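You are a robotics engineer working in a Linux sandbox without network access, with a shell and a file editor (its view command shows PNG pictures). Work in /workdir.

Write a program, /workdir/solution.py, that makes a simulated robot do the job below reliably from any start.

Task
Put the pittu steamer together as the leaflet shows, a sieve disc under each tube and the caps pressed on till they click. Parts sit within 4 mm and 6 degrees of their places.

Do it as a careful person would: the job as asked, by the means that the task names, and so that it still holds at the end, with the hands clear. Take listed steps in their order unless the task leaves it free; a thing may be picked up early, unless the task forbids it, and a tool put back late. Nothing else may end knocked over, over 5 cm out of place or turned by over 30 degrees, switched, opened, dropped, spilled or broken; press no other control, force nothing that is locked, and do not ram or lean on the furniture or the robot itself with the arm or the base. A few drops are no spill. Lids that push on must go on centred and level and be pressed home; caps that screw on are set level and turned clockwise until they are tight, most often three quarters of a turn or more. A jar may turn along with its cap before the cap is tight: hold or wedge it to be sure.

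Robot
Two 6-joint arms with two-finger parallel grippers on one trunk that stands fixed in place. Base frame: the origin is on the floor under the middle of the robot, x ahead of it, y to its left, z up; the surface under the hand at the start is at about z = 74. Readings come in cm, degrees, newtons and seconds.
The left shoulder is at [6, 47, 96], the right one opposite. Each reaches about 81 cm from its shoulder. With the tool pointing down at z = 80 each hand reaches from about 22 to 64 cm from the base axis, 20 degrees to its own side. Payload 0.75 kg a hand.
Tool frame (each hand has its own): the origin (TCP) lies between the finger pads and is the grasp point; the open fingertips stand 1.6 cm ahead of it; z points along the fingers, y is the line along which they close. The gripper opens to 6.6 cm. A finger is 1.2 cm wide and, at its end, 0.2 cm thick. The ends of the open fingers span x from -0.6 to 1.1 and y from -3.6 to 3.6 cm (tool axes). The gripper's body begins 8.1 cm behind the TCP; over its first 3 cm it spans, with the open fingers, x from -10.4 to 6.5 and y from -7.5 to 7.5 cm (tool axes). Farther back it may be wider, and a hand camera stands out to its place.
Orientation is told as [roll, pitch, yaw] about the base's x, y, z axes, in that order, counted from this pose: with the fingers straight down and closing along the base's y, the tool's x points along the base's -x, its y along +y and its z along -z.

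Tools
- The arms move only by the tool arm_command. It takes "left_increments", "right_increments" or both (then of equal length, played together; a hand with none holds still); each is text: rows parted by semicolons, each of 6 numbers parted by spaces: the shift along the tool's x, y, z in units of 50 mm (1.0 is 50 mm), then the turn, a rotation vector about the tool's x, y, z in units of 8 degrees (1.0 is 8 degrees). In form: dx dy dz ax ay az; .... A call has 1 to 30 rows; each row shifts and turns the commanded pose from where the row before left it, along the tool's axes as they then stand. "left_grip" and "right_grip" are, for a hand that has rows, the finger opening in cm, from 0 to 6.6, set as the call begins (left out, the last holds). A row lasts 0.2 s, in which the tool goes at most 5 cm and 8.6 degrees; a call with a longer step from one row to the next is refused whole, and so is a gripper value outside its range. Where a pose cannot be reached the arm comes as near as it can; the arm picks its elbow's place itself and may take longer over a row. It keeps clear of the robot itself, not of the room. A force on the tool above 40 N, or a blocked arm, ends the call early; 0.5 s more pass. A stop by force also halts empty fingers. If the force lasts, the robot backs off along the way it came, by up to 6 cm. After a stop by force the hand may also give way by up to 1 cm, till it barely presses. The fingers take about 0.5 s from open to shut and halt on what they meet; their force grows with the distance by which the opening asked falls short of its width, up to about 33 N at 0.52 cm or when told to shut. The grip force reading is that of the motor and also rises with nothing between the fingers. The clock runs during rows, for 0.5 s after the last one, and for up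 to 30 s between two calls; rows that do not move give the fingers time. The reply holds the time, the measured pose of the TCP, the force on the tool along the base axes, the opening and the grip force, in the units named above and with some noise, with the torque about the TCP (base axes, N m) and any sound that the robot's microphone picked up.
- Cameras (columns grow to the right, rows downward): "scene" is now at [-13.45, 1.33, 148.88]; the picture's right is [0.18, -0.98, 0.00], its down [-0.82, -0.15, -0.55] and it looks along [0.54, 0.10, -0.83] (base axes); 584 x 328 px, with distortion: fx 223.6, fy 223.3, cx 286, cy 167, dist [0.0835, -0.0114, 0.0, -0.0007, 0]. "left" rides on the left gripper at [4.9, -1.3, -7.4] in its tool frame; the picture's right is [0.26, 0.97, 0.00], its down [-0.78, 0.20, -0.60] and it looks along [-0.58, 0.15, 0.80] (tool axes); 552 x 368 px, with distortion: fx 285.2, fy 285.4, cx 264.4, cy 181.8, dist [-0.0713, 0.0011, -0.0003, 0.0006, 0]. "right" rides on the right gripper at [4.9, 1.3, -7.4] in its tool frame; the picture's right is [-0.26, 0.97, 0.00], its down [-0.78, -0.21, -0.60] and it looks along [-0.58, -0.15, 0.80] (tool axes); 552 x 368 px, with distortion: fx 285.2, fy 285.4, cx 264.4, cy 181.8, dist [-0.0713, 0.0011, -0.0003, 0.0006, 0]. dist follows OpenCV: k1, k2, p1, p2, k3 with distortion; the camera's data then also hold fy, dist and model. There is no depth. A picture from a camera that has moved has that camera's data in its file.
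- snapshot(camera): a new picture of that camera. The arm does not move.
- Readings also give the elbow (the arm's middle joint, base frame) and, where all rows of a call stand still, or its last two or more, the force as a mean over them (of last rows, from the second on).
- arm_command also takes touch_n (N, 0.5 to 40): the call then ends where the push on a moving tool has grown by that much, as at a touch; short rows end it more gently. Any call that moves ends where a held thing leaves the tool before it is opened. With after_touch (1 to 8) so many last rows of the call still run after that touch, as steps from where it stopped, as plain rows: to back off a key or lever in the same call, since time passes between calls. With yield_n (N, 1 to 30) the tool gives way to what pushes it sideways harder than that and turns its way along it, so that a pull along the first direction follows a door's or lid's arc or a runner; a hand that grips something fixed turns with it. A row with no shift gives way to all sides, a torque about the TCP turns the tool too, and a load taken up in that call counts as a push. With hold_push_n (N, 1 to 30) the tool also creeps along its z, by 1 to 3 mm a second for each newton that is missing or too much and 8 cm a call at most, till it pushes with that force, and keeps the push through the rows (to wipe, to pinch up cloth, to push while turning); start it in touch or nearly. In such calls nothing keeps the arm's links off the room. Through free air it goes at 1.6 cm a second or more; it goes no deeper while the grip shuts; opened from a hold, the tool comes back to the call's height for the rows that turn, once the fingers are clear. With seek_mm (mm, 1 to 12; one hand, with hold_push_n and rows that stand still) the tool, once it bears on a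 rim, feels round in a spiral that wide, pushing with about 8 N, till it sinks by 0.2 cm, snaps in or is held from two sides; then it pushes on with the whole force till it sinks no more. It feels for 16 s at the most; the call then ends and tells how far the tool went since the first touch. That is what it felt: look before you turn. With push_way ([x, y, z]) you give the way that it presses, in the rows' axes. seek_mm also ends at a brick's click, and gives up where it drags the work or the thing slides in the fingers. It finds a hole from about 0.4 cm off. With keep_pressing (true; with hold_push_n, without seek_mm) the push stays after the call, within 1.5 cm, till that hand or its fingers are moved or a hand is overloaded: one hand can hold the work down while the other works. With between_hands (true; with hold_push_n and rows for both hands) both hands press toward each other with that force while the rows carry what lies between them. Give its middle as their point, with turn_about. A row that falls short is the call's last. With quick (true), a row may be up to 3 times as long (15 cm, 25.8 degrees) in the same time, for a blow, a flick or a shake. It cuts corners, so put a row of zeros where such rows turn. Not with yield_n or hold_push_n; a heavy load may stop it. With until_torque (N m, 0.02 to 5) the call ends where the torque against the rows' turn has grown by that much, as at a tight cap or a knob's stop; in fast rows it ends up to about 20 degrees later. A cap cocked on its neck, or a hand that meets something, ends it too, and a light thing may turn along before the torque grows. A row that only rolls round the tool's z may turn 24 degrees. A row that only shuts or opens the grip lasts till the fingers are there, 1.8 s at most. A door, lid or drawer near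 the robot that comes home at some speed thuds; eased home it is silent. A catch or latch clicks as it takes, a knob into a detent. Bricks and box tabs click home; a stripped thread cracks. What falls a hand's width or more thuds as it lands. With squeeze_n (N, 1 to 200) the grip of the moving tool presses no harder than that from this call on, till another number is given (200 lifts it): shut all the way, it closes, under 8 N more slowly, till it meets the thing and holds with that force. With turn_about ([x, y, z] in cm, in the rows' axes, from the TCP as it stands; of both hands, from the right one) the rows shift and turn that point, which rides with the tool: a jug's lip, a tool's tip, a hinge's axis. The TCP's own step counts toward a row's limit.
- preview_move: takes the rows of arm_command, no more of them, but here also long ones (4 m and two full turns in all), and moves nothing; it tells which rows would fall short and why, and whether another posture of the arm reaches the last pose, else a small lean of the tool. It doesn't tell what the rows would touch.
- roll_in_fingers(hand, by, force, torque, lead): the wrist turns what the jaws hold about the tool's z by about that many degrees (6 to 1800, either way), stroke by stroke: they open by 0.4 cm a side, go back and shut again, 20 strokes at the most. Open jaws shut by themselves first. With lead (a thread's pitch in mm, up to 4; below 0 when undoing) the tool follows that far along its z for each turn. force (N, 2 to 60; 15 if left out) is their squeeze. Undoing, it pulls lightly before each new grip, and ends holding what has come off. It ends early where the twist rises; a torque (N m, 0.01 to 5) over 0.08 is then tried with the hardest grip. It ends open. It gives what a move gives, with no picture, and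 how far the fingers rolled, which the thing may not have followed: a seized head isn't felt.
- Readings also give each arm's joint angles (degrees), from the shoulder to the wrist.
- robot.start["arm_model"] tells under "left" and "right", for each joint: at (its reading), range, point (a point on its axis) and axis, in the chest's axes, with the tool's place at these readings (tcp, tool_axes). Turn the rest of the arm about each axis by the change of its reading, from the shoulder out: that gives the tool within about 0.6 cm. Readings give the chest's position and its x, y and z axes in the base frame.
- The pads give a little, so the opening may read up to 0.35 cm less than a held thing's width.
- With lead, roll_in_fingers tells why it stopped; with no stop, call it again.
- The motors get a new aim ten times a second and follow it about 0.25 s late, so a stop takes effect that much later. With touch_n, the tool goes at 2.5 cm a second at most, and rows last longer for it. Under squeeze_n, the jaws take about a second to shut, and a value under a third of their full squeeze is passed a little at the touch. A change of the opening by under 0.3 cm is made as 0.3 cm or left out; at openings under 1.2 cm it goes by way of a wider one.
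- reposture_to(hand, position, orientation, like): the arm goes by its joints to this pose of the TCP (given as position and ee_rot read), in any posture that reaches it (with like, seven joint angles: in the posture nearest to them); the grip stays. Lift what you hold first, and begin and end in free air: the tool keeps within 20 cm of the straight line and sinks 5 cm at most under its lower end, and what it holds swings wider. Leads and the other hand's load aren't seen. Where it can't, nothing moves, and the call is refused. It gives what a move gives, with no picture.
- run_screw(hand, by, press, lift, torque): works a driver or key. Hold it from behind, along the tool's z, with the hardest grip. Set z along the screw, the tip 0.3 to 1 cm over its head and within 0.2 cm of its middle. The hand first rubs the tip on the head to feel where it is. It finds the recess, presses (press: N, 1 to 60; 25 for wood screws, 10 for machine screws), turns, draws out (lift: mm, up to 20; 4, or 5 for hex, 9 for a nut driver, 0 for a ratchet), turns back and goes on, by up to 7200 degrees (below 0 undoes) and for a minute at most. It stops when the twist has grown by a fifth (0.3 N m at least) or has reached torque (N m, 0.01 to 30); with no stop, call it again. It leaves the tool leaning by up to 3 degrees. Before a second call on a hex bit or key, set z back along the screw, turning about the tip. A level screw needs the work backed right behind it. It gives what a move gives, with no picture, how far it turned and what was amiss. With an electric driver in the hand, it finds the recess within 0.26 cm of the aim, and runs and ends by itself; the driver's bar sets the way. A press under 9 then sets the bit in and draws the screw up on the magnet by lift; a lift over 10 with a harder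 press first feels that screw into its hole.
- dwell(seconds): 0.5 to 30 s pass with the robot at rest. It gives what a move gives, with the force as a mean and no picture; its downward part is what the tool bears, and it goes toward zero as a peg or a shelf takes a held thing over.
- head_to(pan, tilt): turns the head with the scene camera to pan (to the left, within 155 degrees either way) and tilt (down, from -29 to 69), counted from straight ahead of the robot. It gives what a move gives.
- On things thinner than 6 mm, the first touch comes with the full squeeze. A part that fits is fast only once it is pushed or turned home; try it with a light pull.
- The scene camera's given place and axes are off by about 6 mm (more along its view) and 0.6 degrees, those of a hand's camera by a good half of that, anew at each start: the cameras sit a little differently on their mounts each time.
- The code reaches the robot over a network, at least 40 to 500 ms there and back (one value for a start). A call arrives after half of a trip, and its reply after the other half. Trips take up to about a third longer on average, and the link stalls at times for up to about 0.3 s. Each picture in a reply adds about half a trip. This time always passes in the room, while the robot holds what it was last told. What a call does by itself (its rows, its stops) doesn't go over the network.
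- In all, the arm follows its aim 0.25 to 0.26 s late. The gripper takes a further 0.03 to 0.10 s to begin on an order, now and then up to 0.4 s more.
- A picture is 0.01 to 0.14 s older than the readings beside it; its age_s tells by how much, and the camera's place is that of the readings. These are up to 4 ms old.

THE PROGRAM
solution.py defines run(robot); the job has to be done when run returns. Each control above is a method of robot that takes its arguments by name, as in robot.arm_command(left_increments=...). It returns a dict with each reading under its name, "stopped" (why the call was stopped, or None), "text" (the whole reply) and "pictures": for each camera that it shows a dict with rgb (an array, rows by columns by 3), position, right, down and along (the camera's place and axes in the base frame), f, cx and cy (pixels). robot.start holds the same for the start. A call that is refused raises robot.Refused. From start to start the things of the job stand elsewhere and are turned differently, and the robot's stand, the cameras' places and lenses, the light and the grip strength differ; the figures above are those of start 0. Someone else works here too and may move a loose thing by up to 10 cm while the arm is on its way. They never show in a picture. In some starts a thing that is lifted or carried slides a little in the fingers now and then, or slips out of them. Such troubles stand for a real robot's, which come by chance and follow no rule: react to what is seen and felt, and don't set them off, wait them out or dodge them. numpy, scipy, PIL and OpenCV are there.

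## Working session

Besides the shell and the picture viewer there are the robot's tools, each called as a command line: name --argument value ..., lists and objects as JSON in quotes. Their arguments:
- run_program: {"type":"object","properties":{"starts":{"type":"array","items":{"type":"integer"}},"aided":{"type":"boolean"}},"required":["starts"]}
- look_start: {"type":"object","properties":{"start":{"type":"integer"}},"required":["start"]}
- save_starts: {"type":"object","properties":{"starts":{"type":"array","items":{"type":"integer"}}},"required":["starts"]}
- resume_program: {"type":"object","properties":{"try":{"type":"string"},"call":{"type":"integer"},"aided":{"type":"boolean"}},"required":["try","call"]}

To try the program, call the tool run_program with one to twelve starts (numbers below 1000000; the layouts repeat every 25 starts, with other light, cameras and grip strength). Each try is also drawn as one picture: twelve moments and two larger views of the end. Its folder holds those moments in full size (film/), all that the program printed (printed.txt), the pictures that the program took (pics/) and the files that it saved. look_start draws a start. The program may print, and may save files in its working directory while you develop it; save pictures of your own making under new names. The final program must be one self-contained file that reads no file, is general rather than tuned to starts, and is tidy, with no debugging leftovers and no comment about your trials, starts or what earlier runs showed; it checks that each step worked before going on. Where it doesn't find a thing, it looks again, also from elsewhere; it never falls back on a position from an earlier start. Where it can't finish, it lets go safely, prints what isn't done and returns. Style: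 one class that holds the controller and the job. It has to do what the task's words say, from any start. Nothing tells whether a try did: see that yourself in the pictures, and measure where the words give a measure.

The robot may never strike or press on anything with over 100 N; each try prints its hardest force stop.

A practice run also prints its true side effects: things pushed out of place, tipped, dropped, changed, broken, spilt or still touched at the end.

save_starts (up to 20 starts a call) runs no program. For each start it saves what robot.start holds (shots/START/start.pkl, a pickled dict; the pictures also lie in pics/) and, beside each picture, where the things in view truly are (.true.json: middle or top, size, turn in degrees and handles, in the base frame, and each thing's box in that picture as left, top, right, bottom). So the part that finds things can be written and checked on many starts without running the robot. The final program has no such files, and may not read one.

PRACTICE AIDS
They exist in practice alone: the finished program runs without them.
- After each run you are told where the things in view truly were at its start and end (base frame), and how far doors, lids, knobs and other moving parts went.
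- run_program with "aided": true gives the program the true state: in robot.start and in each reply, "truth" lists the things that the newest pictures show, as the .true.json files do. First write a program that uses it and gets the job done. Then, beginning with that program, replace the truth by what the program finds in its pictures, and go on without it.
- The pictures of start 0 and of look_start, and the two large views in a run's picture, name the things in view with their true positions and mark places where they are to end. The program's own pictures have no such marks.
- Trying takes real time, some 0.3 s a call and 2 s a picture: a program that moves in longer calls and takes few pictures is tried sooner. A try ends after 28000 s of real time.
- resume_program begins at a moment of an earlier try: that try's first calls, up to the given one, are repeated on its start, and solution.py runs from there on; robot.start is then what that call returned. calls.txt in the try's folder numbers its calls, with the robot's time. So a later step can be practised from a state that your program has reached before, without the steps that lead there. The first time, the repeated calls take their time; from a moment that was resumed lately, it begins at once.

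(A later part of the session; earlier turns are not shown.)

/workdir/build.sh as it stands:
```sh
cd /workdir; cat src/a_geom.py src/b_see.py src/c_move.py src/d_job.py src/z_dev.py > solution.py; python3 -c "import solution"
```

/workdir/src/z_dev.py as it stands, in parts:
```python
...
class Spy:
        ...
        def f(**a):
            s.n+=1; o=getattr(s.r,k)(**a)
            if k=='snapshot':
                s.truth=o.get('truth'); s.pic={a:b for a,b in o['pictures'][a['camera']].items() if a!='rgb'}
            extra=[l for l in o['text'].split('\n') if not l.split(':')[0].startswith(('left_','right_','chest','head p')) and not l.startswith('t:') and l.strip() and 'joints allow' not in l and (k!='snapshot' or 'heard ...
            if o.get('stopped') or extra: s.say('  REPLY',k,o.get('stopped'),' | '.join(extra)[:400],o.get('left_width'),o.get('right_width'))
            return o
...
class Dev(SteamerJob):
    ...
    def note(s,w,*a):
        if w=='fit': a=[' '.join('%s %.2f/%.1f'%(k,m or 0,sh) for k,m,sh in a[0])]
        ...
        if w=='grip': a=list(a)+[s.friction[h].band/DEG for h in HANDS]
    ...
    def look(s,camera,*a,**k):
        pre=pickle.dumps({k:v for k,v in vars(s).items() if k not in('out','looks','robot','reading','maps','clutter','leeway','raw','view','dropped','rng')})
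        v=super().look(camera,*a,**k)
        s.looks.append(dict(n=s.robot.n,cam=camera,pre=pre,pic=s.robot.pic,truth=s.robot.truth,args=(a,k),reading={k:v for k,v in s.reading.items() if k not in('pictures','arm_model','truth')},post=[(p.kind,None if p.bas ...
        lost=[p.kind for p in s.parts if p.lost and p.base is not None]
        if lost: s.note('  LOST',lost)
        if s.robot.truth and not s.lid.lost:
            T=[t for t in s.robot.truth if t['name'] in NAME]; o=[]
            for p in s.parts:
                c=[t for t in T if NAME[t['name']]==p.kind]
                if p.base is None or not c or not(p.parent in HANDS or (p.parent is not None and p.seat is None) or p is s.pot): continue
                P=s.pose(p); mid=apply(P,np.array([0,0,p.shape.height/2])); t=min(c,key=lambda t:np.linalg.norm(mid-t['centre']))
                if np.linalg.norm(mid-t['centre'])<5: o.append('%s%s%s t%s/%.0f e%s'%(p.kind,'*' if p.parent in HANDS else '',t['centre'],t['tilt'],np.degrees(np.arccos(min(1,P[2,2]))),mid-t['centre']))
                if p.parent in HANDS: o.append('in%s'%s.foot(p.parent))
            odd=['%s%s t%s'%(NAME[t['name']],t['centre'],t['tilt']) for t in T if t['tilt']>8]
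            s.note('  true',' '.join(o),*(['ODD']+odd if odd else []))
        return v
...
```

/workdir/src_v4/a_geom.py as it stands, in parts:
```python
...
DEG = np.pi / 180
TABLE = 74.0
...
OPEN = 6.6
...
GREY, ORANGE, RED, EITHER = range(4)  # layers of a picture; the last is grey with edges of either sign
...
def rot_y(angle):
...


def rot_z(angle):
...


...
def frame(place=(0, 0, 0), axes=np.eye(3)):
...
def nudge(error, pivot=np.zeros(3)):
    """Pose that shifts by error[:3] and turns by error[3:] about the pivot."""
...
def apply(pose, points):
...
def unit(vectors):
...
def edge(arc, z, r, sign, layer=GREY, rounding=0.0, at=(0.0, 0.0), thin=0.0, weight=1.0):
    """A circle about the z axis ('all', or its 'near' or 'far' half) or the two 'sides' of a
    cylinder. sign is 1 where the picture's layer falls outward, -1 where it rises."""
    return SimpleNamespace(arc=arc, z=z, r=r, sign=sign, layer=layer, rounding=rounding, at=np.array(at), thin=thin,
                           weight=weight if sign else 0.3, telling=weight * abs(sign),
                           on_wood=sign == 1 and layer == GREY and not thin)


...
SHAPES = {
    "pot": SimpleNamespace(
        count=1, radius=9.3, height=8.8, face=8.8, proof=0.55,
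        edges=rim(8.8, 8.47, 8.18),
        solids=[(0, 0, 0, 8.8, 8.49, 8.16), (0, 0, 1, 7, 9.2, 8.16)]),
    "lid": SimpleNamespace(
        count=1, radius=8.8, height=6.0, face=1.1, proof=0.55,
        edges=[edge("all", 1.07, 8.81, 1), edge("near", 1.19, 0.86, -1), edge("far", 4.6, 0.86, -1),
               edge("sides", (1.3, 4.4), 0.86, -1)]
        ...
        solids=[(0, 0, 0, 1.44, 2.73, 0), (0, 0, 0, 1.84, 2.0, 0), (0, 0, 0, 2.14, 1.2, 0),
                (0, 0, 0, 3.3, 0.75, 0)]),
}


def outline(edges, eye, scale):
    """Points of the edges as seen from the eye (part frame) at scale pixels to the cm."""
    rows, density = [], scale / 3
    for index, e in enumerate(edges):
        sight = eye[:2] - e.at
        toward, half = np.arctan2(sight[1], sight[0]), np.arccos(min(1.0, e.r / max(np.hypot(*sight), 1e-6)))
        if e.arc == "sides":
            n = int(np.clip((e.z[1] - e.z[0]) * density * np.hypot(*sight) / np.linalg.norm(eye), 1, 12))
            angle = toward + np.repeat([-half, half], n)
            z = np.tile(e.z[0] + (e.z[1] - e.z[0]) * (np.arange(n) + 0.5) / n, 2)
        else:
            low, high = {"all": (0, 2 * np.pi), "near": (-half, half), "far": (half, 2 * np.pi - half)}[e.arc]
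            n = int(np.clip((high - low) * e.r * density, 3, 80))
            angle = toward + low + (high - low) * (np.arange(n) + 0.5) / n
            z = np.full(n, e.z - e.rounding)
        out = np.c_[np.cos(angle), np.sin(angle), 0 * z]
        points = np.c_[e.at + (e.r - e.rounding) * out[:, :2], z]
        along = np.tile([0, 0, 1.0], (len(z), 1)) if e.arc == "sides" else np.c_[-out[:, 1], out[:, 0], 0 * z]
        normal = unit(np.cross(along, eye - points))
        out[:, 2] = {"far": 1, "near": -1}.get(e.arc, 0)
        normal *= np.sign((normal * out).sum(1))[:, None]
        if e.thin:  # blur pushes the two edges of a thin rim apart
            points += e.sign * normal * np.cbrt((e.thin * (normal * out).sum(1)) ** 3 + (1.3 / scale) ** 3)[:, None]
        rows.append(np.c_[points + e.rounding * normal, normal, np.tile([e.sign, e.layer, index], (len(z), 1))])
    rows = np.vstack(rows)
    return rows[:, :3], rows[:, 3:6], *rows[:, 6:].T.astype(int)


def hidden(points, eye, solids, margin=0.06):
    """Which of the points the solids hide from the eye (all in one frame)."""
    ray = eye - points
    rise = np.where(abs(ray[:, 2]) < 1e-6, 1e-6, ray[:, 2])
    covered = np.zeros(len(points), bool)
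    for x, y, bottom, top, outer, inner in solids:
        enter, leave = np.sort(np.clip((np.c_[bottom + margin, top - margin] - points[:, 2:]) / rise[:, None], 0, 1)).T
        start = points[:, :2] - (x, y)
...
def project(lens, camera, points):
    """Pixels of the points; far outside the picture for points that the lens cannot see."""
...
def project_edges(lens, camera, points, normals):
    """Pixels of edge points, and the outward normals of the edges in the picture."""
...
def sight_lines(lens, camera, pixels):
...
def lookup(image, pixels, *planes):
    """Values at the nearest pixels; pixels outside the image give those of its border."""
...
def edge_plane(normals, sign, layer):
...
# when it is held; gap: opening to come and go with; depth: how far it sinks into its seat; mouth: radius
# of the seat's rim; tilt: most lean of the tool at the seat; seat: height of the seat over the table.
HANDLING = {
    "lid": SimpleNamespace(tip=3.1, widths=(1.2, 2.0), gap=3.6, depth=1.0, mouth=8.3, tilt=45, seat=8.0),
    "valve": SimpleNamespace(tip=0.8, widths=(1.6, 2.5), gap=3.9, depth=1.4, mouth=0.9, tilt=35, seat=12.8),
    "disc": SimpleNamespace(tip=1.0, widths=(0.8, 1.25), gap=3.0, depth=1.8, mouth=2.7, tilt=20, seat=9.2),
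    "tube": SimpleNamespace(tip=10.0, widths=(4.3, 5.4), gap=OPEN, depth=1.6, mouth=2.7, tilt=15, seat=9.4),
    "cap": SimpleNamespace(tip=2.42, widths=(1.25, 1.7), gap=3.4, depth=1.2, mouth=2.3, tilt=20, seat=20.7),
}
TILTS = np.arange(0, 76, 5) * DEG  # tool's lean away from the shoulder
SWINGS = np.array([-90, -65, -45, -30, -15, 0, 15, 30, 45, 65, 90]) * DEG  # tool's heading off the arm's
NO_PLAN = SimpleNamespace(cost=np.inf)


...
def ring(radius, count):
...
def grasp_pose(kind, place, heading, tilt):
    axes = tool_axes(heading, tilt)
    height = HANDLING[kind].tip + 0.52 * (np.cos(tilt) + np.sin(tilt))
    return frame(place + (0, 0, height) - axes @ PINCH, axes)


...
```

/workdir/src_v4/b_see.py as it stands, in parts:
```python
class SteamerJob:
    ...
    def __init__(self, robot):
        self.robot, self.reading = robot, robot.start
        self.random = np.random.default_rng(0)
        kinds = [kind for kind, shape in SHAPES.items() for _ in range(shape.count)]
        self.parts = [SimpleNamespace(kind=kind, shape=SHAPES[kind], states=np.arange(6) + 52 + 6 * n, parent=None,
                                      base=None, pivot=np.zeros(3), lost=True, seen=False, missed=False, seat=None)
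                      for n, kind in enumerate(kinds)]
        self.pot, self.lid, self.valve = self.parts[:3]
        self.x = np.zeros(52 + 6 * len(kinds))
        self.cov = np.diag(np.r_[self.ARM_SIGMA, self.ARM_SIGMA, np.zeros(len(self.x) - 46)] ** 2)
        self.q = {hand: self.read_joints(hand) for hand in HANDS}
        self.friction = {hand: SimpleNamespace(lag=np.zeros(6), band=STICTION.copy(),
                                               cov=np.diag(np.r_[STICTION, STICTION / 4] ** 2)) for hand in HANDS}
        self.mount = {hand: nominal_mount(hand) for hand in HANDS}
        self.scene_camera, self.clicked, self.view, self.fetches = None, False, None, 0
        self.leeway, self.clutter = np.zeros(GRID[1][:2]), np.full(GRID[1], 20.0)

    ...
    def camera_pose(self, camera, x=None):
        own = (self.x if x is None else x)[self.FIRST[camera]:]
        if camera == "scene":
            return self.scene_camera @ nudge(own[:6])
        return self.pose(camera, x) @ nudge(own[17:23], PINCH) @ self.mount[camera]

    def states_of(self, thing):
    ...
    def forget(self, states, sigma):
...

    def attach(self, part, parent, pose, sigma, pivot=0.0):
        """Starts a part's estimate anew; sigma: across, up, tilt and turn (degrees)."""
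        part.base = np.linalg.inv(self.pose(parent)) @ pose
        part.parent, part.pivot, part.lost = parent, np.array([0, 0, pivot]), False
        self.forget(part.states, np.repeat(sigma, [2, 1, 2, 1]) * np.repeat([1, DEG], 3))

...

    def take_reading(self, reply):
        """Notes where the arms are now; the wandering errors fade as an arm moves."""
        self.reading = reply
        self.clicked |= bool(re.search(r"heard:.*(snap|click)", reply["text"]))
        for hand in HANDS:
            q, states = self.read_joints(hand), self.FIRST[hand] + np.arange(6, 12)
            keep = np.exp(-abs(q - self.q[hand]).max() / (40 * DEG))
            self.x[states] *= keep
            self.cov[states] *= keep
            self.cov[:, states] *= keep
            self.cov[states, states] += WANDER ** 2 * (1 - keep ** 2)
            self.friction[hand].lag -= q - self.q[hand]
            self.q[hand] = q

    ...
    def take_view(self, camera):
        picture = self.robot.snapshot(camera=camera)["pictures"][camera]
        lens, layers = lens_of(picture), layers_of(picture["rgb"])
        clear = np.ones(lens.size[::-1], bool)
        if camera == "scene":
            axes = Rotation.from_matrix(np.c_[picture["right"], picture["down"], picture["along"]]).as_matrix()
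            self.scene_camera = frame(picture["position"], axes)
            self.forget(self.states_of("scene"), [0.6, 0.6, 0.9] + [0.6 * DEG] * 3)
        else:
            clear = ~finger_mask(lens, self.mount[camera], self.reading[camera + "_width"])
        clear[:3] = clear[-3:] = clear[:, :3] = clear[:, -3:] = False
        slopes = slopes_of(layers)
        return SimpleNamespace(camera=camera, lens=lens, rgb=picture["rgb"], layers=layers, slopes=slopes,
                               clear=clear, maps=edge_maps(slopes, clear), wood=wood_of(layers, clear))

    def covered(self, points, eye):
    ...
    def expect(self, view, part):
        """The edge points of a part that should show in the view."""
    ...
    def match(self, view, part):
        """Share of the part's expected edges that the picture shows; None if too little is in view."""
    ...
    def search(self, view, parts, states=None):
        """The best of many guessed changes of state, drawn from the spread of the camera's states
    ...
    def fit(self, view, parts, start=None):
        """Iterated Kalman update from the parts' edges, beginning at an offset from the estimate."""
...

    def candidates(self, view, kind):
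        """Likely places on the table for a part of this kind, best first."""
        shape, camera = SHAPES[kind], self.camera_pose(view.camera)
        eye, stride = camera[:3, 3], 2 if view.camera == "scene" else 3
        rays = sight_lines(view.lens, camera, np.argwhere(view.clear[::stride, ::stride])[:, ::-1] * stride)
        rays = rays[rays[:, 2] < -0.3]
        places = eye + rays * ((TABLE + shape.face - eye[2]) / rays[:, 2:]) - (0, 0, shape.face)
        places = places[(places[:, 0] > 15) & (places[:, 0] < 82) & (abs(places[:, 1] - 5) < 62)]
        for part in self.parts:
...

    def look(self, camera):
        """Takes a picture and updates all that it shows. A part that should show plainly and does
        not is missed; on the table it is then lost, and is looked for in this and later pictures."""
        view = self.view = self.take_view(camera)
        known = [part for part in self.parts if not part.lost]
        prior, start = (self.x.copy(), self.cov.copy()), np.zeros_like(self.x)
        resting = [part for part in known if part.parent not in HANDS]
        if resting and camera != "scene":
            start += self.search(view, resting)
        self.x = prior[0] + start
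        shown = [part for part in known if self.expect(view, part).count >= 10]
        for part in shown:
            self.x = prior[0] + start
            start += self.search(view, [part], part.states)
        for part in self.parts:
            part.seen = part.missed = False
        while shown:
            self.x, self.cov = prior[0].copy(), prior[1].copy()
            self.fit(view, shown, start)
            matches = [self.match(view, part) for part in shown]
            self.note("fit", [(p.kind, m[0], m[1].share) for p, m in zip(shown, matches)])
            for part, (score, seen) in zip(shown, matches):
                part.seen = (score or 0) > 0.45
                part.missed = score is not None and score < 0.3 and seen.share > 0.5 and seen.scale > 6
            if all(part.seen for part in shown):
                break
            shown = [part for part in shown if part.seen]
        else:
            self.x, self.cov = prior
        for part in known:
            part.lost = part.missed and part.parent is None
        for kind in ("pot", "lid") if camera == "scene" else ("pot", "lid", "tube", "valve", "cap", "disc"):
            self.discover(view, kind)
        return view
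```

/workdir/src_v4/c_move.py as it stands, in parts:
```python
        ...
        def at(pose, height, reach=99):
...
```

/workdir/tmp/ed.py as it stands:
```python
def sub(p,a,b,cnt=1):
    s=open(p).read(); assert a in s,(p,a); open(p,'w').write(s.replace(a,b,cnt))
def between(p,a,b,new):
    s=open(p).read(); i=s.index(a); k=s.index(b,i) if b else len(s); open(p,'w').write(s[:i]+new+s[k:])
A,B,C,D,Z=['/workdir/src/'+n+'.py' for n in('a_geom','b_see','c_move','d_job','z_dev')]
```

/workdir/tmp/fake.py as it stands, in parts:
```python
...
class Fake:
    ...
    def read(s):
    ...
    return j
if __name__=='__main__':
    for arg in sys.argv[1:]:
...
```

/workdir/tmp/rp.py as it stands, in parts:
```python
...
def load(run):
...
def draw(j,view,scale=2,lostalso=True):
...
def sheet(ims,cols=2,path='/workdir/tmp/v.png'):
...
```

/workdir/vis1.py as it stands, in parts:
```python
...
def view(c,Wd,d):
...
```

```bash
cd /workdir; cat > tmp/e2.py <<'E'
from ed import *
# ---- geometry
sub(A,'''    """A circle about the z axis ('all', or its 'near' or 'far' half) or the two 'sides' of a
    cylinder. sign is 1 where the picture's layer falls outward, -1 where it rises."""''',
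'''    """A circle about the z axis ('all', its 'near' half, or the half of a 'top' or 'foot' that lies on
    the outline) or the two 'sides' of a cylinder. sign is 1 where the picture's layer falls outward,
    -1 where it rises."""''')
s=open(A).read().replace('edge("far"','edge("top"'); open(A,'w').write(s)
sub(A,'''            low, high = {"all": (0, 2 * np.pi), "near": (-half, half), "far": (half, 2 * np.pi - half)}[e.arc]
''','''            far = e.arc != "near" and (eye[2] - e.z) * up > 0
            low, high = (0, 2 * np.pi) if e.arc == "all" else (half, 2 * np.pi - half) if far else (-half, half)
''')
sub(A,'''        sight = eye[:2] - e.at
''','''        sight, up = eye[:2] - e.at, {"top": 1, "foot": -1, "near": -1}.get(e.arc, 0)
''')
sub(A,'''        out[:, 2] = {"far": 1, "near": -1}.get(e.arc, 0)
''','''        out[:, 2] = up
''')
sub(A,'''                (0, 0, 0, 3.3, 0.75, 0)]),
}
''','''                (0, 0, 0, 3.3, 0.75, 0)]),
}


def fallen(kind, waist, rests, edges):
    """The shape of a part that has fallen over. Its frame lies at the waist, where it is then gripped;
    rests are the slants (degrees) at which it comes to lie."""
    for e in edges:
        e.z = np.subtract(e.z, waist)
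    return SimpleNamespace(count=0, radius=SHAPES[kind].radius, face=0, proof=0.7, edges=edges, rests=rests,
                           solids=np.subtract(SHAPES[kind].solids, (0, 0, waist, waist, 0, 0)))


def steel(arc, z, r):
    return edge(arc, z, r, -1, ORANGE)


FALLEN = {
    "fallen valve": fallen("valve", 1.4, [90], [
        edge("near", 1.42, 1.1, 1, RED), edge("top", 2.4, 1.1, 1, RED, 0.53), edge("sides", (1.42, 1.87), 1.1, 1, RED),
        steel("foot", 0, 1.0), steel("sides", (0.1, 1.3), 1.0)]),
    "fallen disc": fallen("disc", 0.1, [130], [steel("top", 0.2, 2.38), steel("foot", 0, 2.38)]),
    "fallen tube": fallen("tube", 6.25, [90], [
        steel("top", 12.5, 2.42), steel("sides", (9.6, 12.3), 2.42), steel("near", 9.42, 2.42),
        edge("near", 3.04, 2.42, 1, ORANGE), steel("sides", (0.2, 2.9), 2.42), steel("foot", 0, 2.42)]),
    "fallen cap": fallen("cap", 0.72, [137, 90], [
        steel("top", 1.44, 2.73), steel("sides", (0.1, 1.34), 2.75), steel("foot", 0, 2.75)]),
}
SHAPES.update(FALLEN)


def resting(shape, slant):
    """Height of a part's frame when it touches the table, slanted by so much."""
    return max(radius * abs(np.sin(slant)) - z * np.cos(slant) for _, _, *ends, radius, _ in shape.solids for z in ends)


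def slant_of(pose):
    return np.arccos(np.clip(pose[2, 2], -1, 1))
''')
sub(A,'''# of the seat's rim; tilt: most lean of the tool at the seat; seat: height of the seat over the table.''',
'''# of the seat's rim; tilt: most lean of the tool at the seat; seat: height of the seat over the table;
# slants: those from which a fallen part comes to stand when it is let go. Angles are in degrees.''')
sub(A,'''mouth=2.3, tilt=20, seat=20.7),
''','''mouth=2.3, tilt=20, seat=20.7),
    "fallen valve": SimpleNamespace(tip=0, widths=(1.6, 2.5), gap=4.4, depth=1, slants=(0, 10, 20)),
    "fallen disc": SimpleNamespace(tip=0, widths=(4.0, 5.0), gap=OPEN, depth=1, slants=(15, 30, 45)),
    "fallen tube": SimpleNamespace(tip=0, widths=(4.3, 5.4), gap=OPEN, depth=1, slants=(0, 180)),
    "fallen cap": SimpleNamespace(tip=0, widths=(4.9, 5.8), gap=OPEN, depth=1, slants=(15, 30, 45)),
''')
sub(A,'''    height = HANDLING[kind].tip + 0.52 * (np.cos(tilt) + np.sin(tilt))
''','''    height = 0 if kind in FALLEN else HANDLING[kind].tip + 0.52 * (np.cos(tilt) + np.sin(tilt))
''')
# ---- seeing
between(B,'''        self.parts = [SimpleNamespace(kind=kind''','''        self.pot, self.lid''','''        self.parts = [SimpleNamespace(name=kind, kind=kind, shape=SHAPES[kind], states=np.arange(6) + 52 + 6 * n,
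                                      parent=None, seat=None, base=None, pivot=np.zeros(3),
                                      lost=True, sought=False, seen=False, missed=False)
                      for n, kind in enumerate(kinds)]
''')
between(B,'''    def attach(self''','''    def take_reading''','''    def attach(self, part, parent, pose, sigma, pivot=0.0, kind=None):
        """Starts a part's estimate anew, as one that stands unless its kind says that it has fallen."""
        part.kind = kind or part.name
        part.shape, part.base = SHAPES[part.kind], np.linalg.inv(self.pose(parent)) @ pose
        part.parent, part.pivot, part.lost, part.sought = parent, np.array([0, 0, pivot]), False, False
        self.forget(part.states, 0)
        self.loosen(part, sigma)

    def loosen(self, part, sigma):
        """Widens a part's estimate; sigma: across, up, tilt and turn (degrees)."""
        spread = np.kron(np.diag([1, DEG]), self.pose(part)[:3, :3].T) * np.repeat(sigma, [2, 1, 2, 1])
        spread[5] *= part is self.lid  # the other parts look the same all round
        self.cov[np.ix_(part.states, part.states)] += spread @ spread.T

''')
between(B,'''    def candidates(self''','''    def look(self''','''    def table_scores(self, view, shape, stance):
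        """Places all over the table, and how well a part would match at each; its pose there is the
        stance, turned to face the camera."""
        camera, stride = self.camera_pose(view.camera), 2 if view.camera == "scene" else 3
        eye, height = camera[:3, 3], stance[2, 3] + shape.face
        rays = sight_lines(view.lens, camera, np.argwhere(view.clear[::stride, ::stride])[:, ::-1] * stride)
        rays = rays[rays[:, 2] < -0.3]
        places = eye + rays * ((TABLE + height - eye[2]) / rays[:, 2:]) - (0, 0, height)
        places = places[(places[:, 0] > 15) & (places[:, 0] < 82) & (abs(places[:, 1] - 5) < 62)]
        for part in self.parts:
            if not part.lost and part.parent is None:
                gap = np.hypot(*(places - self.place(part))[:, :2].T)
                places = places[gap > 0.8 * part.shape.radius + 0.5 * shape.radius]
        if not len(places):
            return places, np.zeros(0)
        sight = eye - places
        typical = np.array([np.median(np.hypot(*sight[:, :2].T)) + shape.radius, 0, sight[0, 2]])
        points, normals, sign, layer, _ = outline([e for e in shape.edges if e.sign and not e.at.any()],
                                                  apply(np.linalg.inv(stance), typical),
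                                                  view.lens.f[0] / np.linalg.norm(typical))
        some = np.linspace(0, len(points) - 1, min(40, len(points))).astype(int)
        facing = unit(sight[:, None, :2]) @ (1, 1j)

        def face_eye(vectors):
            flat = facing * (vectors[some, 0] + 1j * vectors[some, 1])
            return np.stack([flat.real, flat.imag, vectors[some, 2] + 0 * flat.real], -1)

        pixels, out = project_edges(view.lens, camera, places[:, None] + face_eye(apply(stance, points)),
                                    face_eye(normals @ stance[:3, :3].T))
        return places, (lookup(view.maps, pixels / 2, edge_plane(out, sign[some], layer[some])).sum(1)
                        / np.maximum(lookup(view.clear, pixels).sum(1), 0.7 * len(some)))

    def candidates(self, view, kind):
        """Likely poses on the table for a part of this kind, best first."""
        shape, eye, stances, found = SHAPES[kind], self.camera_pose(view.camera)[:3, 3], [frame()], []
        if kind in FALLEN:
            stances = [frame((0, 0, resting(shape, slant * DEG)), rot_z(heading * DEG) @ rot_y(slant * DEG))
                       for slant in shape.rests for heading in range(0, 360, 14)]
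        for stance in stances:
            places, scores = self.table_scores(view, shape, stance)
            for _ in range(shape.count + 2):
                if scores.max(initial=0) > 0.3:
                    place = places[scores.argmax()]
                    found.append((scores.max(), frame(place, rot_z(np.arctan2(*(eye - place)[1::-1]))) @ stance))
                    scores[np.hypot(*(places - place)[:, :2].T) < max(shape.radius, 2)] = 0
        return [pose for _, pose in sorted(found, key=lambda entry: -entry[0])[:8]]

    def stands_on_wood(self, view, part):
        camera, around = self.camera_pose(view.camera), (*self.place(part)[:2], TABLE) + ring(part.shape.radius + 1, 24)
        pixels = project(view.lens, camera, around)
        shown = lookup(view.clear, pixels) & ~self.covered(around, camera[:3, 3])
        return lookup(view.wood, pixels)[shown].sum() >= 0.3 * shown.sum()

    def try_pose(self, view, part, kind, pose):
        """Match of a part on the table near this pose, with the state that goes with it."""
        saved, results = (self.x, self.cov, vars(part).copy()), []
        for spin in np.arange(0, 120, 12) * DEG if part is self.lid else [0]:
            self.x, self.cov = saved[0].copy(), saved[1].copy()
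            self.attach(part, None, pose @ frame(axes=rot_z(spin)), (1.0, 0.03, 2 if kind in FALLEN else 0.2, 10), kind=kind)
            self.fit(view, [part])
            score, seen = self.match(view, part)
            credible = score and seen.share > 0.5 and self.stands_on_wood(view, part)
            results.append((score if credible else 0, self.x, self.cov, vars(part).copy()))
        self.x, self.cov = saved[:2]
        vars(part).update(saved[2])
        return max(results, key=lambda result: result[0])

    def discover(self, view, kind):
        """Looks over the table for lost parts of this kind; only those seen before can have fallen."""
        lost = [part for part in self.parts if part.lost and kind.endswith(part.name)
                and (part.base is not None or kind not in FALLEN)]
        for pose in self.candidates(view, kind) if lost else []:
            part = min(lost, key=lambda p: 15 if p.base is None else np.linalg.norm(self.place(p) - pose[:3, 3]))
            score, *state = self.try_pose(view, part, kind, pose)
            self.note("try", kind, pose[:3, 3], pose[:3, 2], score)
            if score > SHAPES[kind].proof:
                self.x, self.cov = state[:2]
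                vars(part).update(state[2], seen=True, missed=False)
                lost = [p for p in lost if p is not part]
            if not lost or (score > SHAPES[kind].proof and kind in FALLEN):
                break

''')
sub(B,'''("pot", "lid", "tube", "valve", "cap", "disc"):''','''("pot", "lid", "tube", "valve", "cap", "disc", *FALLEN):''')
sub(B,'''            start += self.search(view, [part], part.states)
''','''            start += self.search(view, [part], self.states_of(part) if part.seat and part is self.lid else part.states)
''')
E
PYTHONPATH=tmp python3 tmp/e2.py; sh build.sh
cat > tmp/ft.py <<'E'
"""fallen detection test: replay the looks after a loss"""
import sys,time; from rp import *
np.set_printoptions(precision=1,suppress=True,legacy='1.25')
def up(j):
    for p in j.parts:
        if not hasattr(p,'name'): p.name=p.kind; p.sought=False
    return j
if __name__=='__main__':
  ims=[]
  for run in sys.argv[1:]:
    D=load(run); res=[]
    for l in D['looks']:
        if l['cam']=='scene' or not l['truth'] or 'file' not in l: continue
        j=up(job(l,D)); j.verbose=False
        lost=[p for p in j.parts if p.lost and p.base is not None and p.name not in('lid','pot')]
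        if not lost: continue
        T=[t for t in l['truth'] if t['tilt']>20 and t['name'] in S.NAME]
        v=j.take_view(l['cam']); vis=''
        if T:
            cam=j.camera_pose(l['cam']); px=S.project(v.lens,cam,np.array(T[0]['centre'],float))
            if S.lookup(v.clear,px): vis='d%.0f'%np.linalg.norm(cam[:3,3]-T[0]['centre'])
        tries=[]; j.note=lambda w,*a: tries.append(a) if w=='try' and a[0] in S.FALLEN else None
        t0=time.time(); v=j.look(l['cam']); p=lost[0]
        s='%d%s:'%(l['n'],vis)
        if not p.lost:
            P=j.pose(p); s+='%s %.2f %s h%.0f t%.0f'%(p.kind,j.match(v,p)[0],P[:2,3],np.degrees(np.arctan2(P[1,2],P[0,2])),np.degrees(S.slant_of(P)))
        else: s+='- %.2f'%max([t[3] for t in tries],default=0)
        res.append(s)
        if len(res)>=14: break
    print(run,T[:1] and (T[0]['centre'],T[0]['yaw']),'%.1fs'%(time.time()-t0),' | '.join(res).replace('fallen ','F'),flush=True)
E
cd tmp; (OMP_NUM_THREADS=1 timeout 560 python3 ft.py 019_start50 016_start1 019_start56 019_start57 > a.txt 2>&1 &  OMP_NUM_THREADS=1 timeout 560 python3 ft.py 019_start60 019_start62 019_start64 019_start66 > b.txt 2>&1; wait); cat a.txt b.txt
```

```text
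019_start50 ([36.3, -1.0, 75.2], -12.0) 1.0s 107d34:- 0.68 | 110d35:- 0.41 | 112d33:Fdisc 1.00 [37.5 -1.7] h106 t130 | 114d38:- 0.55 | 119:- 0.13 | 121:- 0.56 | 124:- 0.00 | 126d42:Fdisc 0.98 [37.5 -1.7] h106 t131 | 128d40:- 0.47 | 131d52:Fdisc 0.99 [37.4 -1.7] h105 t132 | 136d49:Fdisc 1.00 [37.5 -1.7] h103 t130 | 139d38:Fdisc 1.00 [37.4 -1.7] h105 t130 | 141d40:disc 1.00 [37.3 -0.8] h-115 t0
Traceback (most recent call last):
  File "/workdir/tmp/ft.py", line 23, in <module>
    t0=time.time(); v=j.look(l['cam']); p=lost[0]
                      ~~~~~~^^^^^^^^^^
  File "/workdir/solution.py", line 801, in look
    start += self.search(view, [part], self.states_of(part) if part.seat and part is self.lid else part.states)
                                                               ^^^^^^^^^
ValueError: The truth value of an array with more than one element is ambiguous. Use a.any() or a.all()
019_start60 ([49.8, 36.5, 76.7], 147.0) 6.1s 249d32:Ftube 0.83 [50.2 36.5] h-123 t90 | 251d30:Ftube 0.93 [50.1 36.5] h57 t90 | 253d35:- 0.37 | 255d36:Ftube 0.78 [50.3 36.5] h-123 t91 | 260:- 0.44 | 262d47:Ftube 0.80 [50.2 36.5] h57 t90 | 265d36:Ftube 0.96 [50.  36.5] h-123 t90 | 267:- 0.45 | 269:- 0.41 | 272d53:Ftube 0.85 [50.4 36.5] h-122 t90 | 275d77:- 0.50 | 278d61:- 0.51 | 280:- 0.40 | 282:- 0.48
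019_start62 ([57.3, 23.9, 76.7], -45.0) 6.7s 122:disc 1.00 [28.9 -5.5] h-2 t0 | 232d33:Ftube 0.78 [57.6 22.9] h-135 t90 | 234d30:Ftube 0.95 [57.6 23. ] h45 t90 | 236:- 0.00 | 239d37:Ftube 0.79 [57.6 22.9] h-135 t90 | 244d53:Ftube 0.79 [57.7 22.9] h-136 t90 | 246d55:Ftube 0.74 [57.7 22.8] h44 t91 | 249d37:Ftube 0.94 [57.6 23. ] h-135 t90 | 251d39:Ftube 0.86 [57.6 22.9] h-135 t90 | 253:- 0.44 | 256:- 0.48 | 259d71:- 0.47 | 262d54:- 0.35 | 264:- 0.41
019_start64 ([20.0, -6.3, 76.6], 0.0) 5.4s 190:- 0.00 | 192:- 0.37 | 194:- 0.35 | 196:- 0.55 | 201d55:- 0.45 | 203:- 0.46 | 206:- 0.36 | 208:- 0.40 | 210d40:- 0.66 | 213:- 0.44 | 216d41:- 0.54 | 219:- 0.38 | 221:- 0.41 | 223:- 0.48
019_start66 ([37.0, -10.6, 76.7], 5.0) 5.4s 115:- 0.00 | 119:- 0.00 | 123:- 0.00 | 129:- 0.00 | 135:- 0.00 | 140:tube 0.78 [60.7  5. ] h148 t0 | 259d36:Ftube 0.77 [ 37.9 -10.5] h95 t91 | 261:- 0.47 | 263d33:Ftube 0.72 [ 38.  -10.4] h94 t90 | 265d41:Ftube 0.81 [ 38.  -10.6] h95 t90 | 270:- 0.57 | 272:- 0.58 | 275:- 0.00 | 277d45:Ftube 0.70 [ 38.  -10.5] h99 t90
```

```bash
cd /workdir; grep -n "DROP=" src/z_dev.py | head -2; cat > tmp/e3.py <<'E'
from ed import *
sub(B,"self.states_of(part) if part.seat and part is self.lid else part.states","self.states_of(part) if part.parent is self.pot else part.states")
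E
PYTHONPATH=tmp python3 tmp/e3.py; sh build.sh; cat > tmp/fd.py <<'E'
"""draw fallen fits at the true pose: fd.py RUN n n ..."""
import sys; from rp import *; from ft import up
ims=[]
for a in sys.argv[1:]:
    if '_' in a: D=load(a); continue
    l=min(D['looks'],key=lambda l:abs(l['n']-int(a))); j=up(job(l,D)); j.verbose=False
    p=[p for p in j.parts if p.lost and p.base is not None][0]; kind='fallen '+p.name
    j.discover=lambda *a:None; v=j.look(l['cam'])
    t=[t for t in l['truth'] if t['tilt']>20 and t['name'] in S.NAME][0]
    C=j.candidates(v,kind); C=[c for c in C if np.linalg.norm(c[:3,3]-t['centre'])<4]
    print(l['n'],len(C),end=' ')
    if C:
        R=[j.try_pose(v,p,kind,c) for c in C]; print([round(r[0],2) for r in R],end=''); r=max(R,key=lambda r:r[0]); j.x,j.cov=r[1:3]; vars(p).update(r[3])
    print()
    im=draw(j,v,3); cam=j.camera_pose(l['cam']); px=S.project(v.lens,cam,np.array(t['centre'],float))*3
    ims.append(cv2.getRectSubPix(im,(400,400),tuple(map(float,px))))
sheet(ims,3)
E
cd tmp; OMP_NUM_THREADS=1 timeout 500 python3 fd.py 019_start60 253 255 019_start64 210 216 019_start66 263 019_start50 107 110 016_start1 505 511
```

```text
6:DROP=0; DROP_KINDS=['valve','disc','disc','tube','tube','tube','cap','cap','cap','lid']
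51:        if DROP==1 and lost:
253 2 [0, 0]
255 7 [0.78, 0.72, 0.54, 0.51, 0.53, 0.38, 0.66]
210 1 [0.66]
216 1 [0.54]
263 6 [0.72, 0.52, 0.65, 0.64, 0.35, 0.35]
107 0 
110 0 
505 8 [0.95, 0.92, 0.93, 0.81, 0.57, 0.62, 0.48, 0.55]
511 8 [0.77, 0.85, 0, 0.65, 0.42, 0.51, 0.57, 0.5]
```

View /workdir/tmp/v.png

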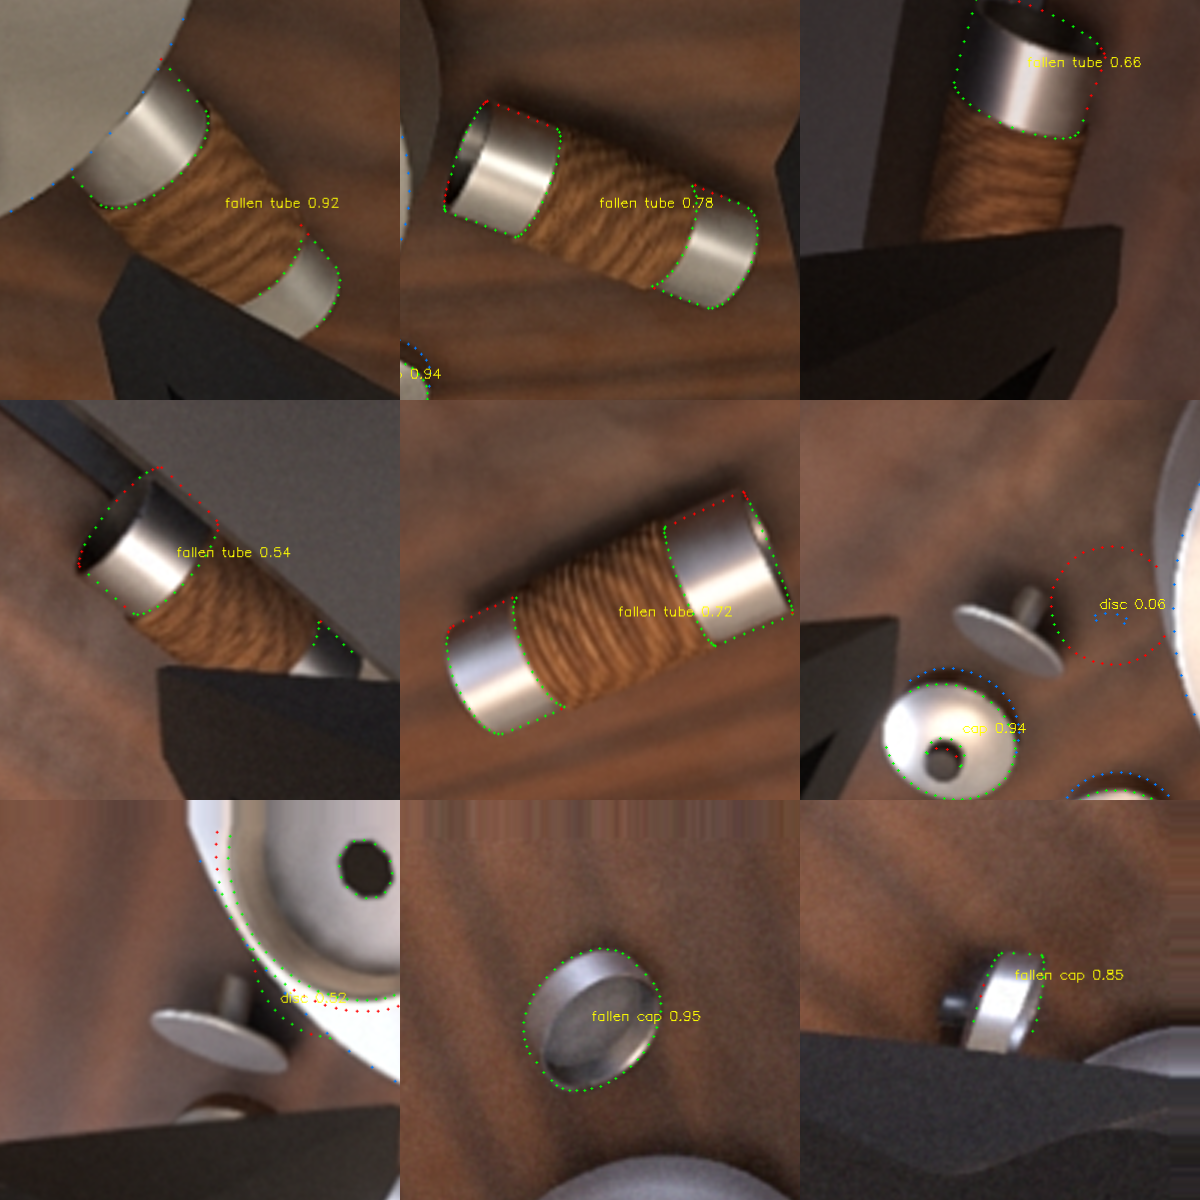

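```bash
cd /workdir; cat > tmp/e4.py <<'E'
from ed import *
sub(A,'''[steel("top", 0.2, 2.38), steel("foot", 0, 2.38)]''','''[edge("top", 0.2, 2.38, 1), edge("foot", 0, 2.38, 1)]''')
sub(A,'''steel("sides", (9.6, 12.3), 2.42)''','''edge("sides", (9.6, 12.3), 2.42, 1)''')
sub(A,'''steel("sides", (0.2, 2.9), 2.42)''','''edge("sides", (0.2, 2.9), 2.42, 1)''')
E
PYTHONPATH=tmp python3 tmp/e4.py; sh build.sh; cd tmp;  (OMP_NUM_THREADS=1 timeout 560 python3 ft.py 019_start50 016_start1 019_start56 019_start57 > a.txt 2>&1 &  OMP_NUM_THREADS=1 timeout 560 python3 ft.py 019_start60 019_start62 019_start64 019_start66 > b.txt 2>&1; wait); cat a.txt b.txt
```

```text
019_start50 ([36.3, -1.0, 75.2], -12.0) 0.6s 107d34:- 0.65 | 110d35:Fdisc 0.92 [37.6 -1.7] h107 t129 | 112d33:Fdisc 1.00 [37.5 -1.7] h108 t129 | 114d38:Fdisc 0.91 [37.6 -1.6] h107 t129 | 119:- 0.64 | 121:- 0.58 | 124:- 0.00 | 126d42:Fdisc 0.82 [37.5 -1.6] h107 t130 | 128d40:Fdisc 0.79 [ 45.6 -55.5] h93 t130 | 131d52:Fdisc 0.98 [37.4 -1.7] h106 t131 | 136d49:Fdisc 1.00 [37.5 -1.7] h108 t130 | 139d38:Fdisc 1.00 [37.5 -1.7] h108 t129 | 141d40:disc 1.00 [37.3 -0.8] h-115 t0
016_start1 ([47.0, -1.1, 75.7], 157.0) 21.5s 433d39:Fcap 0.86 [47.3 -0.6] h-8 t137 | 436d41:- 0.51 | 439d38:Fcap 0.94 [47.4 -0.7] h28 t137 | 442d43:Fcap 0.84 [47.4 -0.4] h-88 t137 | 445d57:Fcap 0.90 [47.5 -0.6] h-25 t137 | 448:- 0.00 | 451:- 0.59 | 454:- 0.00 | 457d41:Fcap 0.87 [47.4 -0.5] h-56 t137 | 460d56:Fcap 0.81 [47.3 -0.4] h-54 t137 | 465d54:Fcap 1.00 [47.4 -0.7] h-46 t138 | 468d40:Fcap 0.99 [47.5 -0.6] h-47 t137 | 471:Fcap 0.87 [47.4 -1.2] h-78 t89 | 474:- 0.61
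019_start56 ([49.4, 38.7, 76.7], -178.0) 12.1s 216:- 0.41 | 218:- 0.00 | 220:- 0.38 | 222d36:Ftube 0.88 [49.5 39. ] h-88 t89 | 227:- 0.50 | 229d46:Ftube 0.83 [49.5 38.9] h-88 t90 | 232d35:Ftube 0.83 [49.3 38.9] h92 t91 | 234:- 0.50 | 236:- 0.56 | 239d53:Ftube 0.82 [49.6 39. ] h-88 t89 | 242d78:Ftube 0.71 [50.8 39. ] h-104 t90 | 245d62:Ftube 0.81 [49.6 39.1] h-88 t90 | 247:- 0.64 | 249:- 0.60
019_start60 ([49.8, 36.5, 76.7], 147.0) 4.9s 249d32:Ftube 0.87 [50.1 36.5] h-123 t90 | 251d30:Ftube 0.89 [50.1 36.5] h-123 t91 | 253d35:- 0.57 | 255d36:Ftube 0.88 [50.2 36.5] h-123 t91 | 260:- 0.39 | 262d47:Ftube 0.92 [50.1 36.5] h-123 t90 | 265d36:Ftube 0.93 [50.  36.5] h-123 t90 | 267:- 0.47 | 269:- 0.39 | 272d53:Ftube 0.98 [50.2 36.6] h-122 t90 | 275d77:- 0.47 | 278d61:- 0.47 | 280:- 0.37 | 282:- 0.47
019_start62 ([57.3, 23.9, 76.7], -45.0) 11.0s 122:disc 1.00 [28.9 -5.5] h-2 t0 | 232d33:Ftube 0.85 [57.5 22.9] h-135 t90 | 234d30:Ftube 0.91 [57.6 22.9] h46 t91 | 236:- 0.00 | 239d37:Ftube 0.87 [57.6 23. ] h-135 t90 | 244d53:Ftube 0.77 [57.6 22.9] h44 t90 | 246d55:Ftube 0.79 [57.7 22.9] h44 t91 | 249d37:Ftube 0.95 [57.6 23. ] h-135 t90 | 251d39:Ftube 0.87 [57.6 22.9] h-135 t90 | 253:- 0.47 | 256:- 0.49 | 259d71:- 0.41 | 262d54:- 0.35 | 264:- 0.41
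019_start64 ([20.0, -6.3, 76.6], 0.0) 10.0s 190:- 0.00 | 192:- 0.50 | 194:- 0.34 | 196:- 0.54 | 201d55:- 0.45 | 203:- 0.31 | 206:- 0.45 | 208:- 0.44 | 210d40:- 0.30 | 213:- 0.47 | 216d41:- 0.45 | 219:- 0.36 | 221:- 0.43 | 223:- 0.37
019_start66 ([37.0, -10.6, 76.7], 5.0) 13.4s 115:- 0.00 | 119:- 0.00 | 123:- 0.00 | 129:- 0.00 | 135:- 0.00 | 140:tube 0.78 [60.7  5. ] h148 t0 | 259d36:Ftube 0.81 [ 37.9 -10.5] h95 t91 | 261:- 0.44 | 263d33:Ftube 0.83 [ 37.9 -10.3] h95 t91 | 265d41:Ftube 0.82 [ 37.9 -10.6] h95 t90 | 270:- 0.53 | 272:- 0.53 | 275:- 0.29 | 277d45:Ftube 0.71 [ 38.1 -10.4] h100 t90
```

```bash
cd /workdir; cat > tmp/e5.py <<'E'
from ed import *
sub(A,'''        steel("top", 1.44, 2.73), steel("sides", (0.1, 1.34), 2.75), steel("foot", 0, 2.75)]),''',
'''        steel("top", 1.44, 2.73), steel("sides", (0.1, 1.34), 2.75), steel("foot", 0, 2.75),
        edge("top", 3.4, 0.75, -1, rounding=0.22), edge("sides", (2.28, 3.15), 0.75, -1)]),''')
sub(B,'''        self.scene_camera, self.clicked, self.view, self.fetches = None, False, None, 0
''','''        self.fixed_camera, self.view, self.earlier_views = None, None, []
        self.clicked, self.fetches = False, 0
''')
sub(B,'''            return self.scene_camera @ nudge(own[:6])''','''            return self.fixed_camera @ nudge(own[:6])''')
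sub(B,'''            self.scene_camera = frame(picture["position"], axes)''','''            self.fixed_camera = frame(picture["position"], axes)''')
sub(B,"key=lambda entry: -entry[0])[:8]]","key=lambda entry: -entry[0])[:20]]")
between(B,'''    def try_pose(self''','''    def look(self''','''    def recall(self, view, part):
        """Fits a part to an earlier view too, whose camera stands in for the scene's; returns its match
        there, if it should show plainly."""
        self.fixed_camera, view = view.pose, SimpleNamespace(**vars(view) | {"camera": "scene"})
        self.forget(self.states_of("scene"), [0.1] * 3 + [0.2 * DEG] * 3)
        seen = self.expect(view, part)
        if seen.share < 0.5 or seen.scale < 6:
            return []
        self.fit(view, [part])
        return [self.match(view, part)[0] or 0]

    def try_pose(self, view, part, kind, pose):
        """Match of a part on the table near this pose, with the state that goes with it. A part that is
        found again must agree with the views since it was lost; a fallen one must show in two."""
        saved, results = (self.x, self.cov, vars(part).copy()), []
        earlier = self.earlier_views if part.base is not None and view.camera != "scene" else []
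        for spin in np.arange(0, 120, 12) * DEG if part is self.lid else [0]:
            self.x, self.cov = saved[0].copy(), saved[1].copy()
            sigma = (1.0, 0.03, 2 if kind in FALLEN else 0.2, 10)
            self.attach(part, None, pose @ frame(axes=rot_z(spin)), sigma, kind=kind)
            self.fit(view, [part])
            score, seen = self.match(view, part)
            scores = []
            if (score or 0) > part.shape.proof and seen.share > 0.5 and self.stands_on_wood(view, part):
                scores = sum((self.recall(other, part) for other in earlier), [score])
            results.append((np.mean(scores) if len(scores) > (kind in FALLEN) else 0, self.x, self.cov, vars(part).copy()))
        self.x, self.cov = saved[:2]
        vars(part).update(saved[2])
        return max(results, key=lambda result: result[0])

    def discover(self, view, kind):
        """Looks over the table for lost parts of this kind; only those seen before can have fallen."""
        lost = [part for part in self.parts if part.lost and kind.endswith(part.name)
                and (part.base is not None or kind not in FALLEN)]
        poses = self.candidates(view, kind) if lost else []
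        for rivals in [poses] if poses and kind in FALLEN else [[pose] for pose in poses]:
            part = min(lost, key=lambda p: 15 if p.base is None else np.linalg.norm(self.place(p) - rivals[0][:3, 3]))
            score, *state = max((self.try_pose(view, part, kind, pose) for pose in rivals), key=lambda r: r[0])
            self.note("try", kind, rivals[0][:3, 3], rivals[0][:3, 2], score)
            if score > SHAPES[kind].proof:
                self.x, self.cov = state[:2]
                vars(part).update(state[2], seen=True, missed=False)
                lost = [p for p in lost if p is not part]
            if not lost:
                break

''')
sub(B,'''            self.discover(view, kind)
        return view''','''            self.discover(view, kind)
        view.pose = self.camera_pose(camera)
        self.earlier_views = self.earlier_views[-4:] + [view] if any(part.lost for part in self.parts) else []
        return view''')
sub(Z,"'raw','view','dropped'","'raw','view','earlier_views','dropped'")
E
PYTHONPATH=tmp python3 tmp/e5.py; sh build.sh; cd tmp; python3 - <<'E'
from ed import sub
sub('ft.py',"    D=load(run); res=[]\n","    D=load(run); res=[]; EV=[]\n")
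sub('ft.py',"if not lost: continue\n","if not lost: EV=[]; continue\n        j.earlier_views=EV[-3:]\n")
sub('ft.py',"p=lost[0]\n","p=lost[0]; EV=EV[-3:]+[v]\n")
sub('ft.py',"len(res)>=14","len(res)>=13")
E
(OMP_NUM_THREADS=1 timeout 570 python3 ft.py 016_start1 019_start56 > a.txt 2>&1 &  OMP_NUM_THREADS=1 timeout 570 python3 ft.py 019_start50 019_start62 019_start66 019_start57 019_start68 > b.txt 2>&1; wait); cat a.txt b.txt
```

```text
016_start1 ([47.0, -1.1, 75.7], 157.0) 14.7s 433d39:- 0.00 | 436d41:- 0.00 | 439d38:Fcap 0.97 [47.4 -0.6] h-56 t137 | 442d43:Fcap 0.80 [47.4 -0.5] h-64 t138 | 445d57:Fcap 0.89 [47.4 -0.6] h-45 t137 | 448:- 0.00 | 451:- 0.00 | 454:- 0.00 | 457d41:- 0.00 | 460d56:Fcap 0.83 [47.4 -0.4] h-61 t137 | 465d54:Fcap 0.94 [47.4 -0.6] h-41 t137 | 468d40:Fcap 1.00 [47.4 -0.6] h-47 t137 | 471:- 0.54
019_start56 ([49.4, 38.7, 76.7], -178.0) 6.9s 216:- 0.00 | 218:- 0.00 | 220:- 0.00 | 222d36:- 0.00 | 227:- 0.00 | 229d46:Ftube 0.83 [49.5 38.9] h-88 t89 | 232d35:Ftube 0.88 [49.4 38.9] h-88 t89 | 234:- 0.00 | 236:- 0.00 | 239d53:Ftube 0.82 [49.5 39. ] h-88 t89 | 242d78:- 0.00 | 245d62:- 0.00 | 247:- 0.00
019_start50 ([36.3, -1.0, 75.2], -12.0) 13.6s 107d34:- 0.00 | 110d35:Fdisc 0.92 [37.6 -1.7] h107 t129 | 112d33:Fdisc 1.00 [37.5 -1.7] h107 t129 | 114d38:Fdisc 0.91 [37.6 -1.7] h107 t129 | 119:- 0.00 | 121:- 0.00 | 124:- 0.00 | 126d42:- 0.00 | 128d40:- 0.00 | 131d52:Fdisc 0.92 [37.5 -1.7] h107 t130 | 136d49:Fdisc 1.00 [37.5 -1.7] h105 t129 | 139d38:Fdisc 1.00 [37.5 -1.7] h103 t128 | 141d40:Fdisc 1.00 [37.5 -1.7] h108 t128
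019_start62 ([57.3, 23.9, 76.7], -45.0) 7.2s 122:disc 1.00 [28.9 -5.5] h-2 t0 | 232d33:- 0.00 | 234d30:Ftube 0.94 [57.6 22.9] h-135 t90 | 236:- 0.00 | 239d37:Ftube 0.87 [57.5 23. ] h-135 t90 | 244d53:Ftube 0.84 [57.6 22.9] h-135 t90 | 246d55:Ftube 0.82 [57.6 22.9] h-135 t90 | 249d37:Ftube 0.95 [57.6 23. ] h-135 t90 | 251d39:Ftube 0.87 [57.6 23. ] h-135 t90 | 253:- 0.00 | 256:- 0.00 | 259d71:- 0.00 | 262d54:- 0.00
019_start66 ([37.0, -10.6, 76.7], 5.0) 5.0s 115:- 0.00 | 119:- 0.00 | 123:- 0.00 | 129:- 0.00 | 135:- 0.00 | 140:tube 0.78 [60.7  5. ] h148 t0 | 259d36:- 0.00 | 261:- 0.00 | 263d33:Ftube 0.83 [ 37.9 -10.4] h95 t91 | 265d41:Ftube 0.81 [ 37.9 -10.5] h95 t90 | 270:- 0.00 | 272:- 0.00 | 275:- 0.00
```

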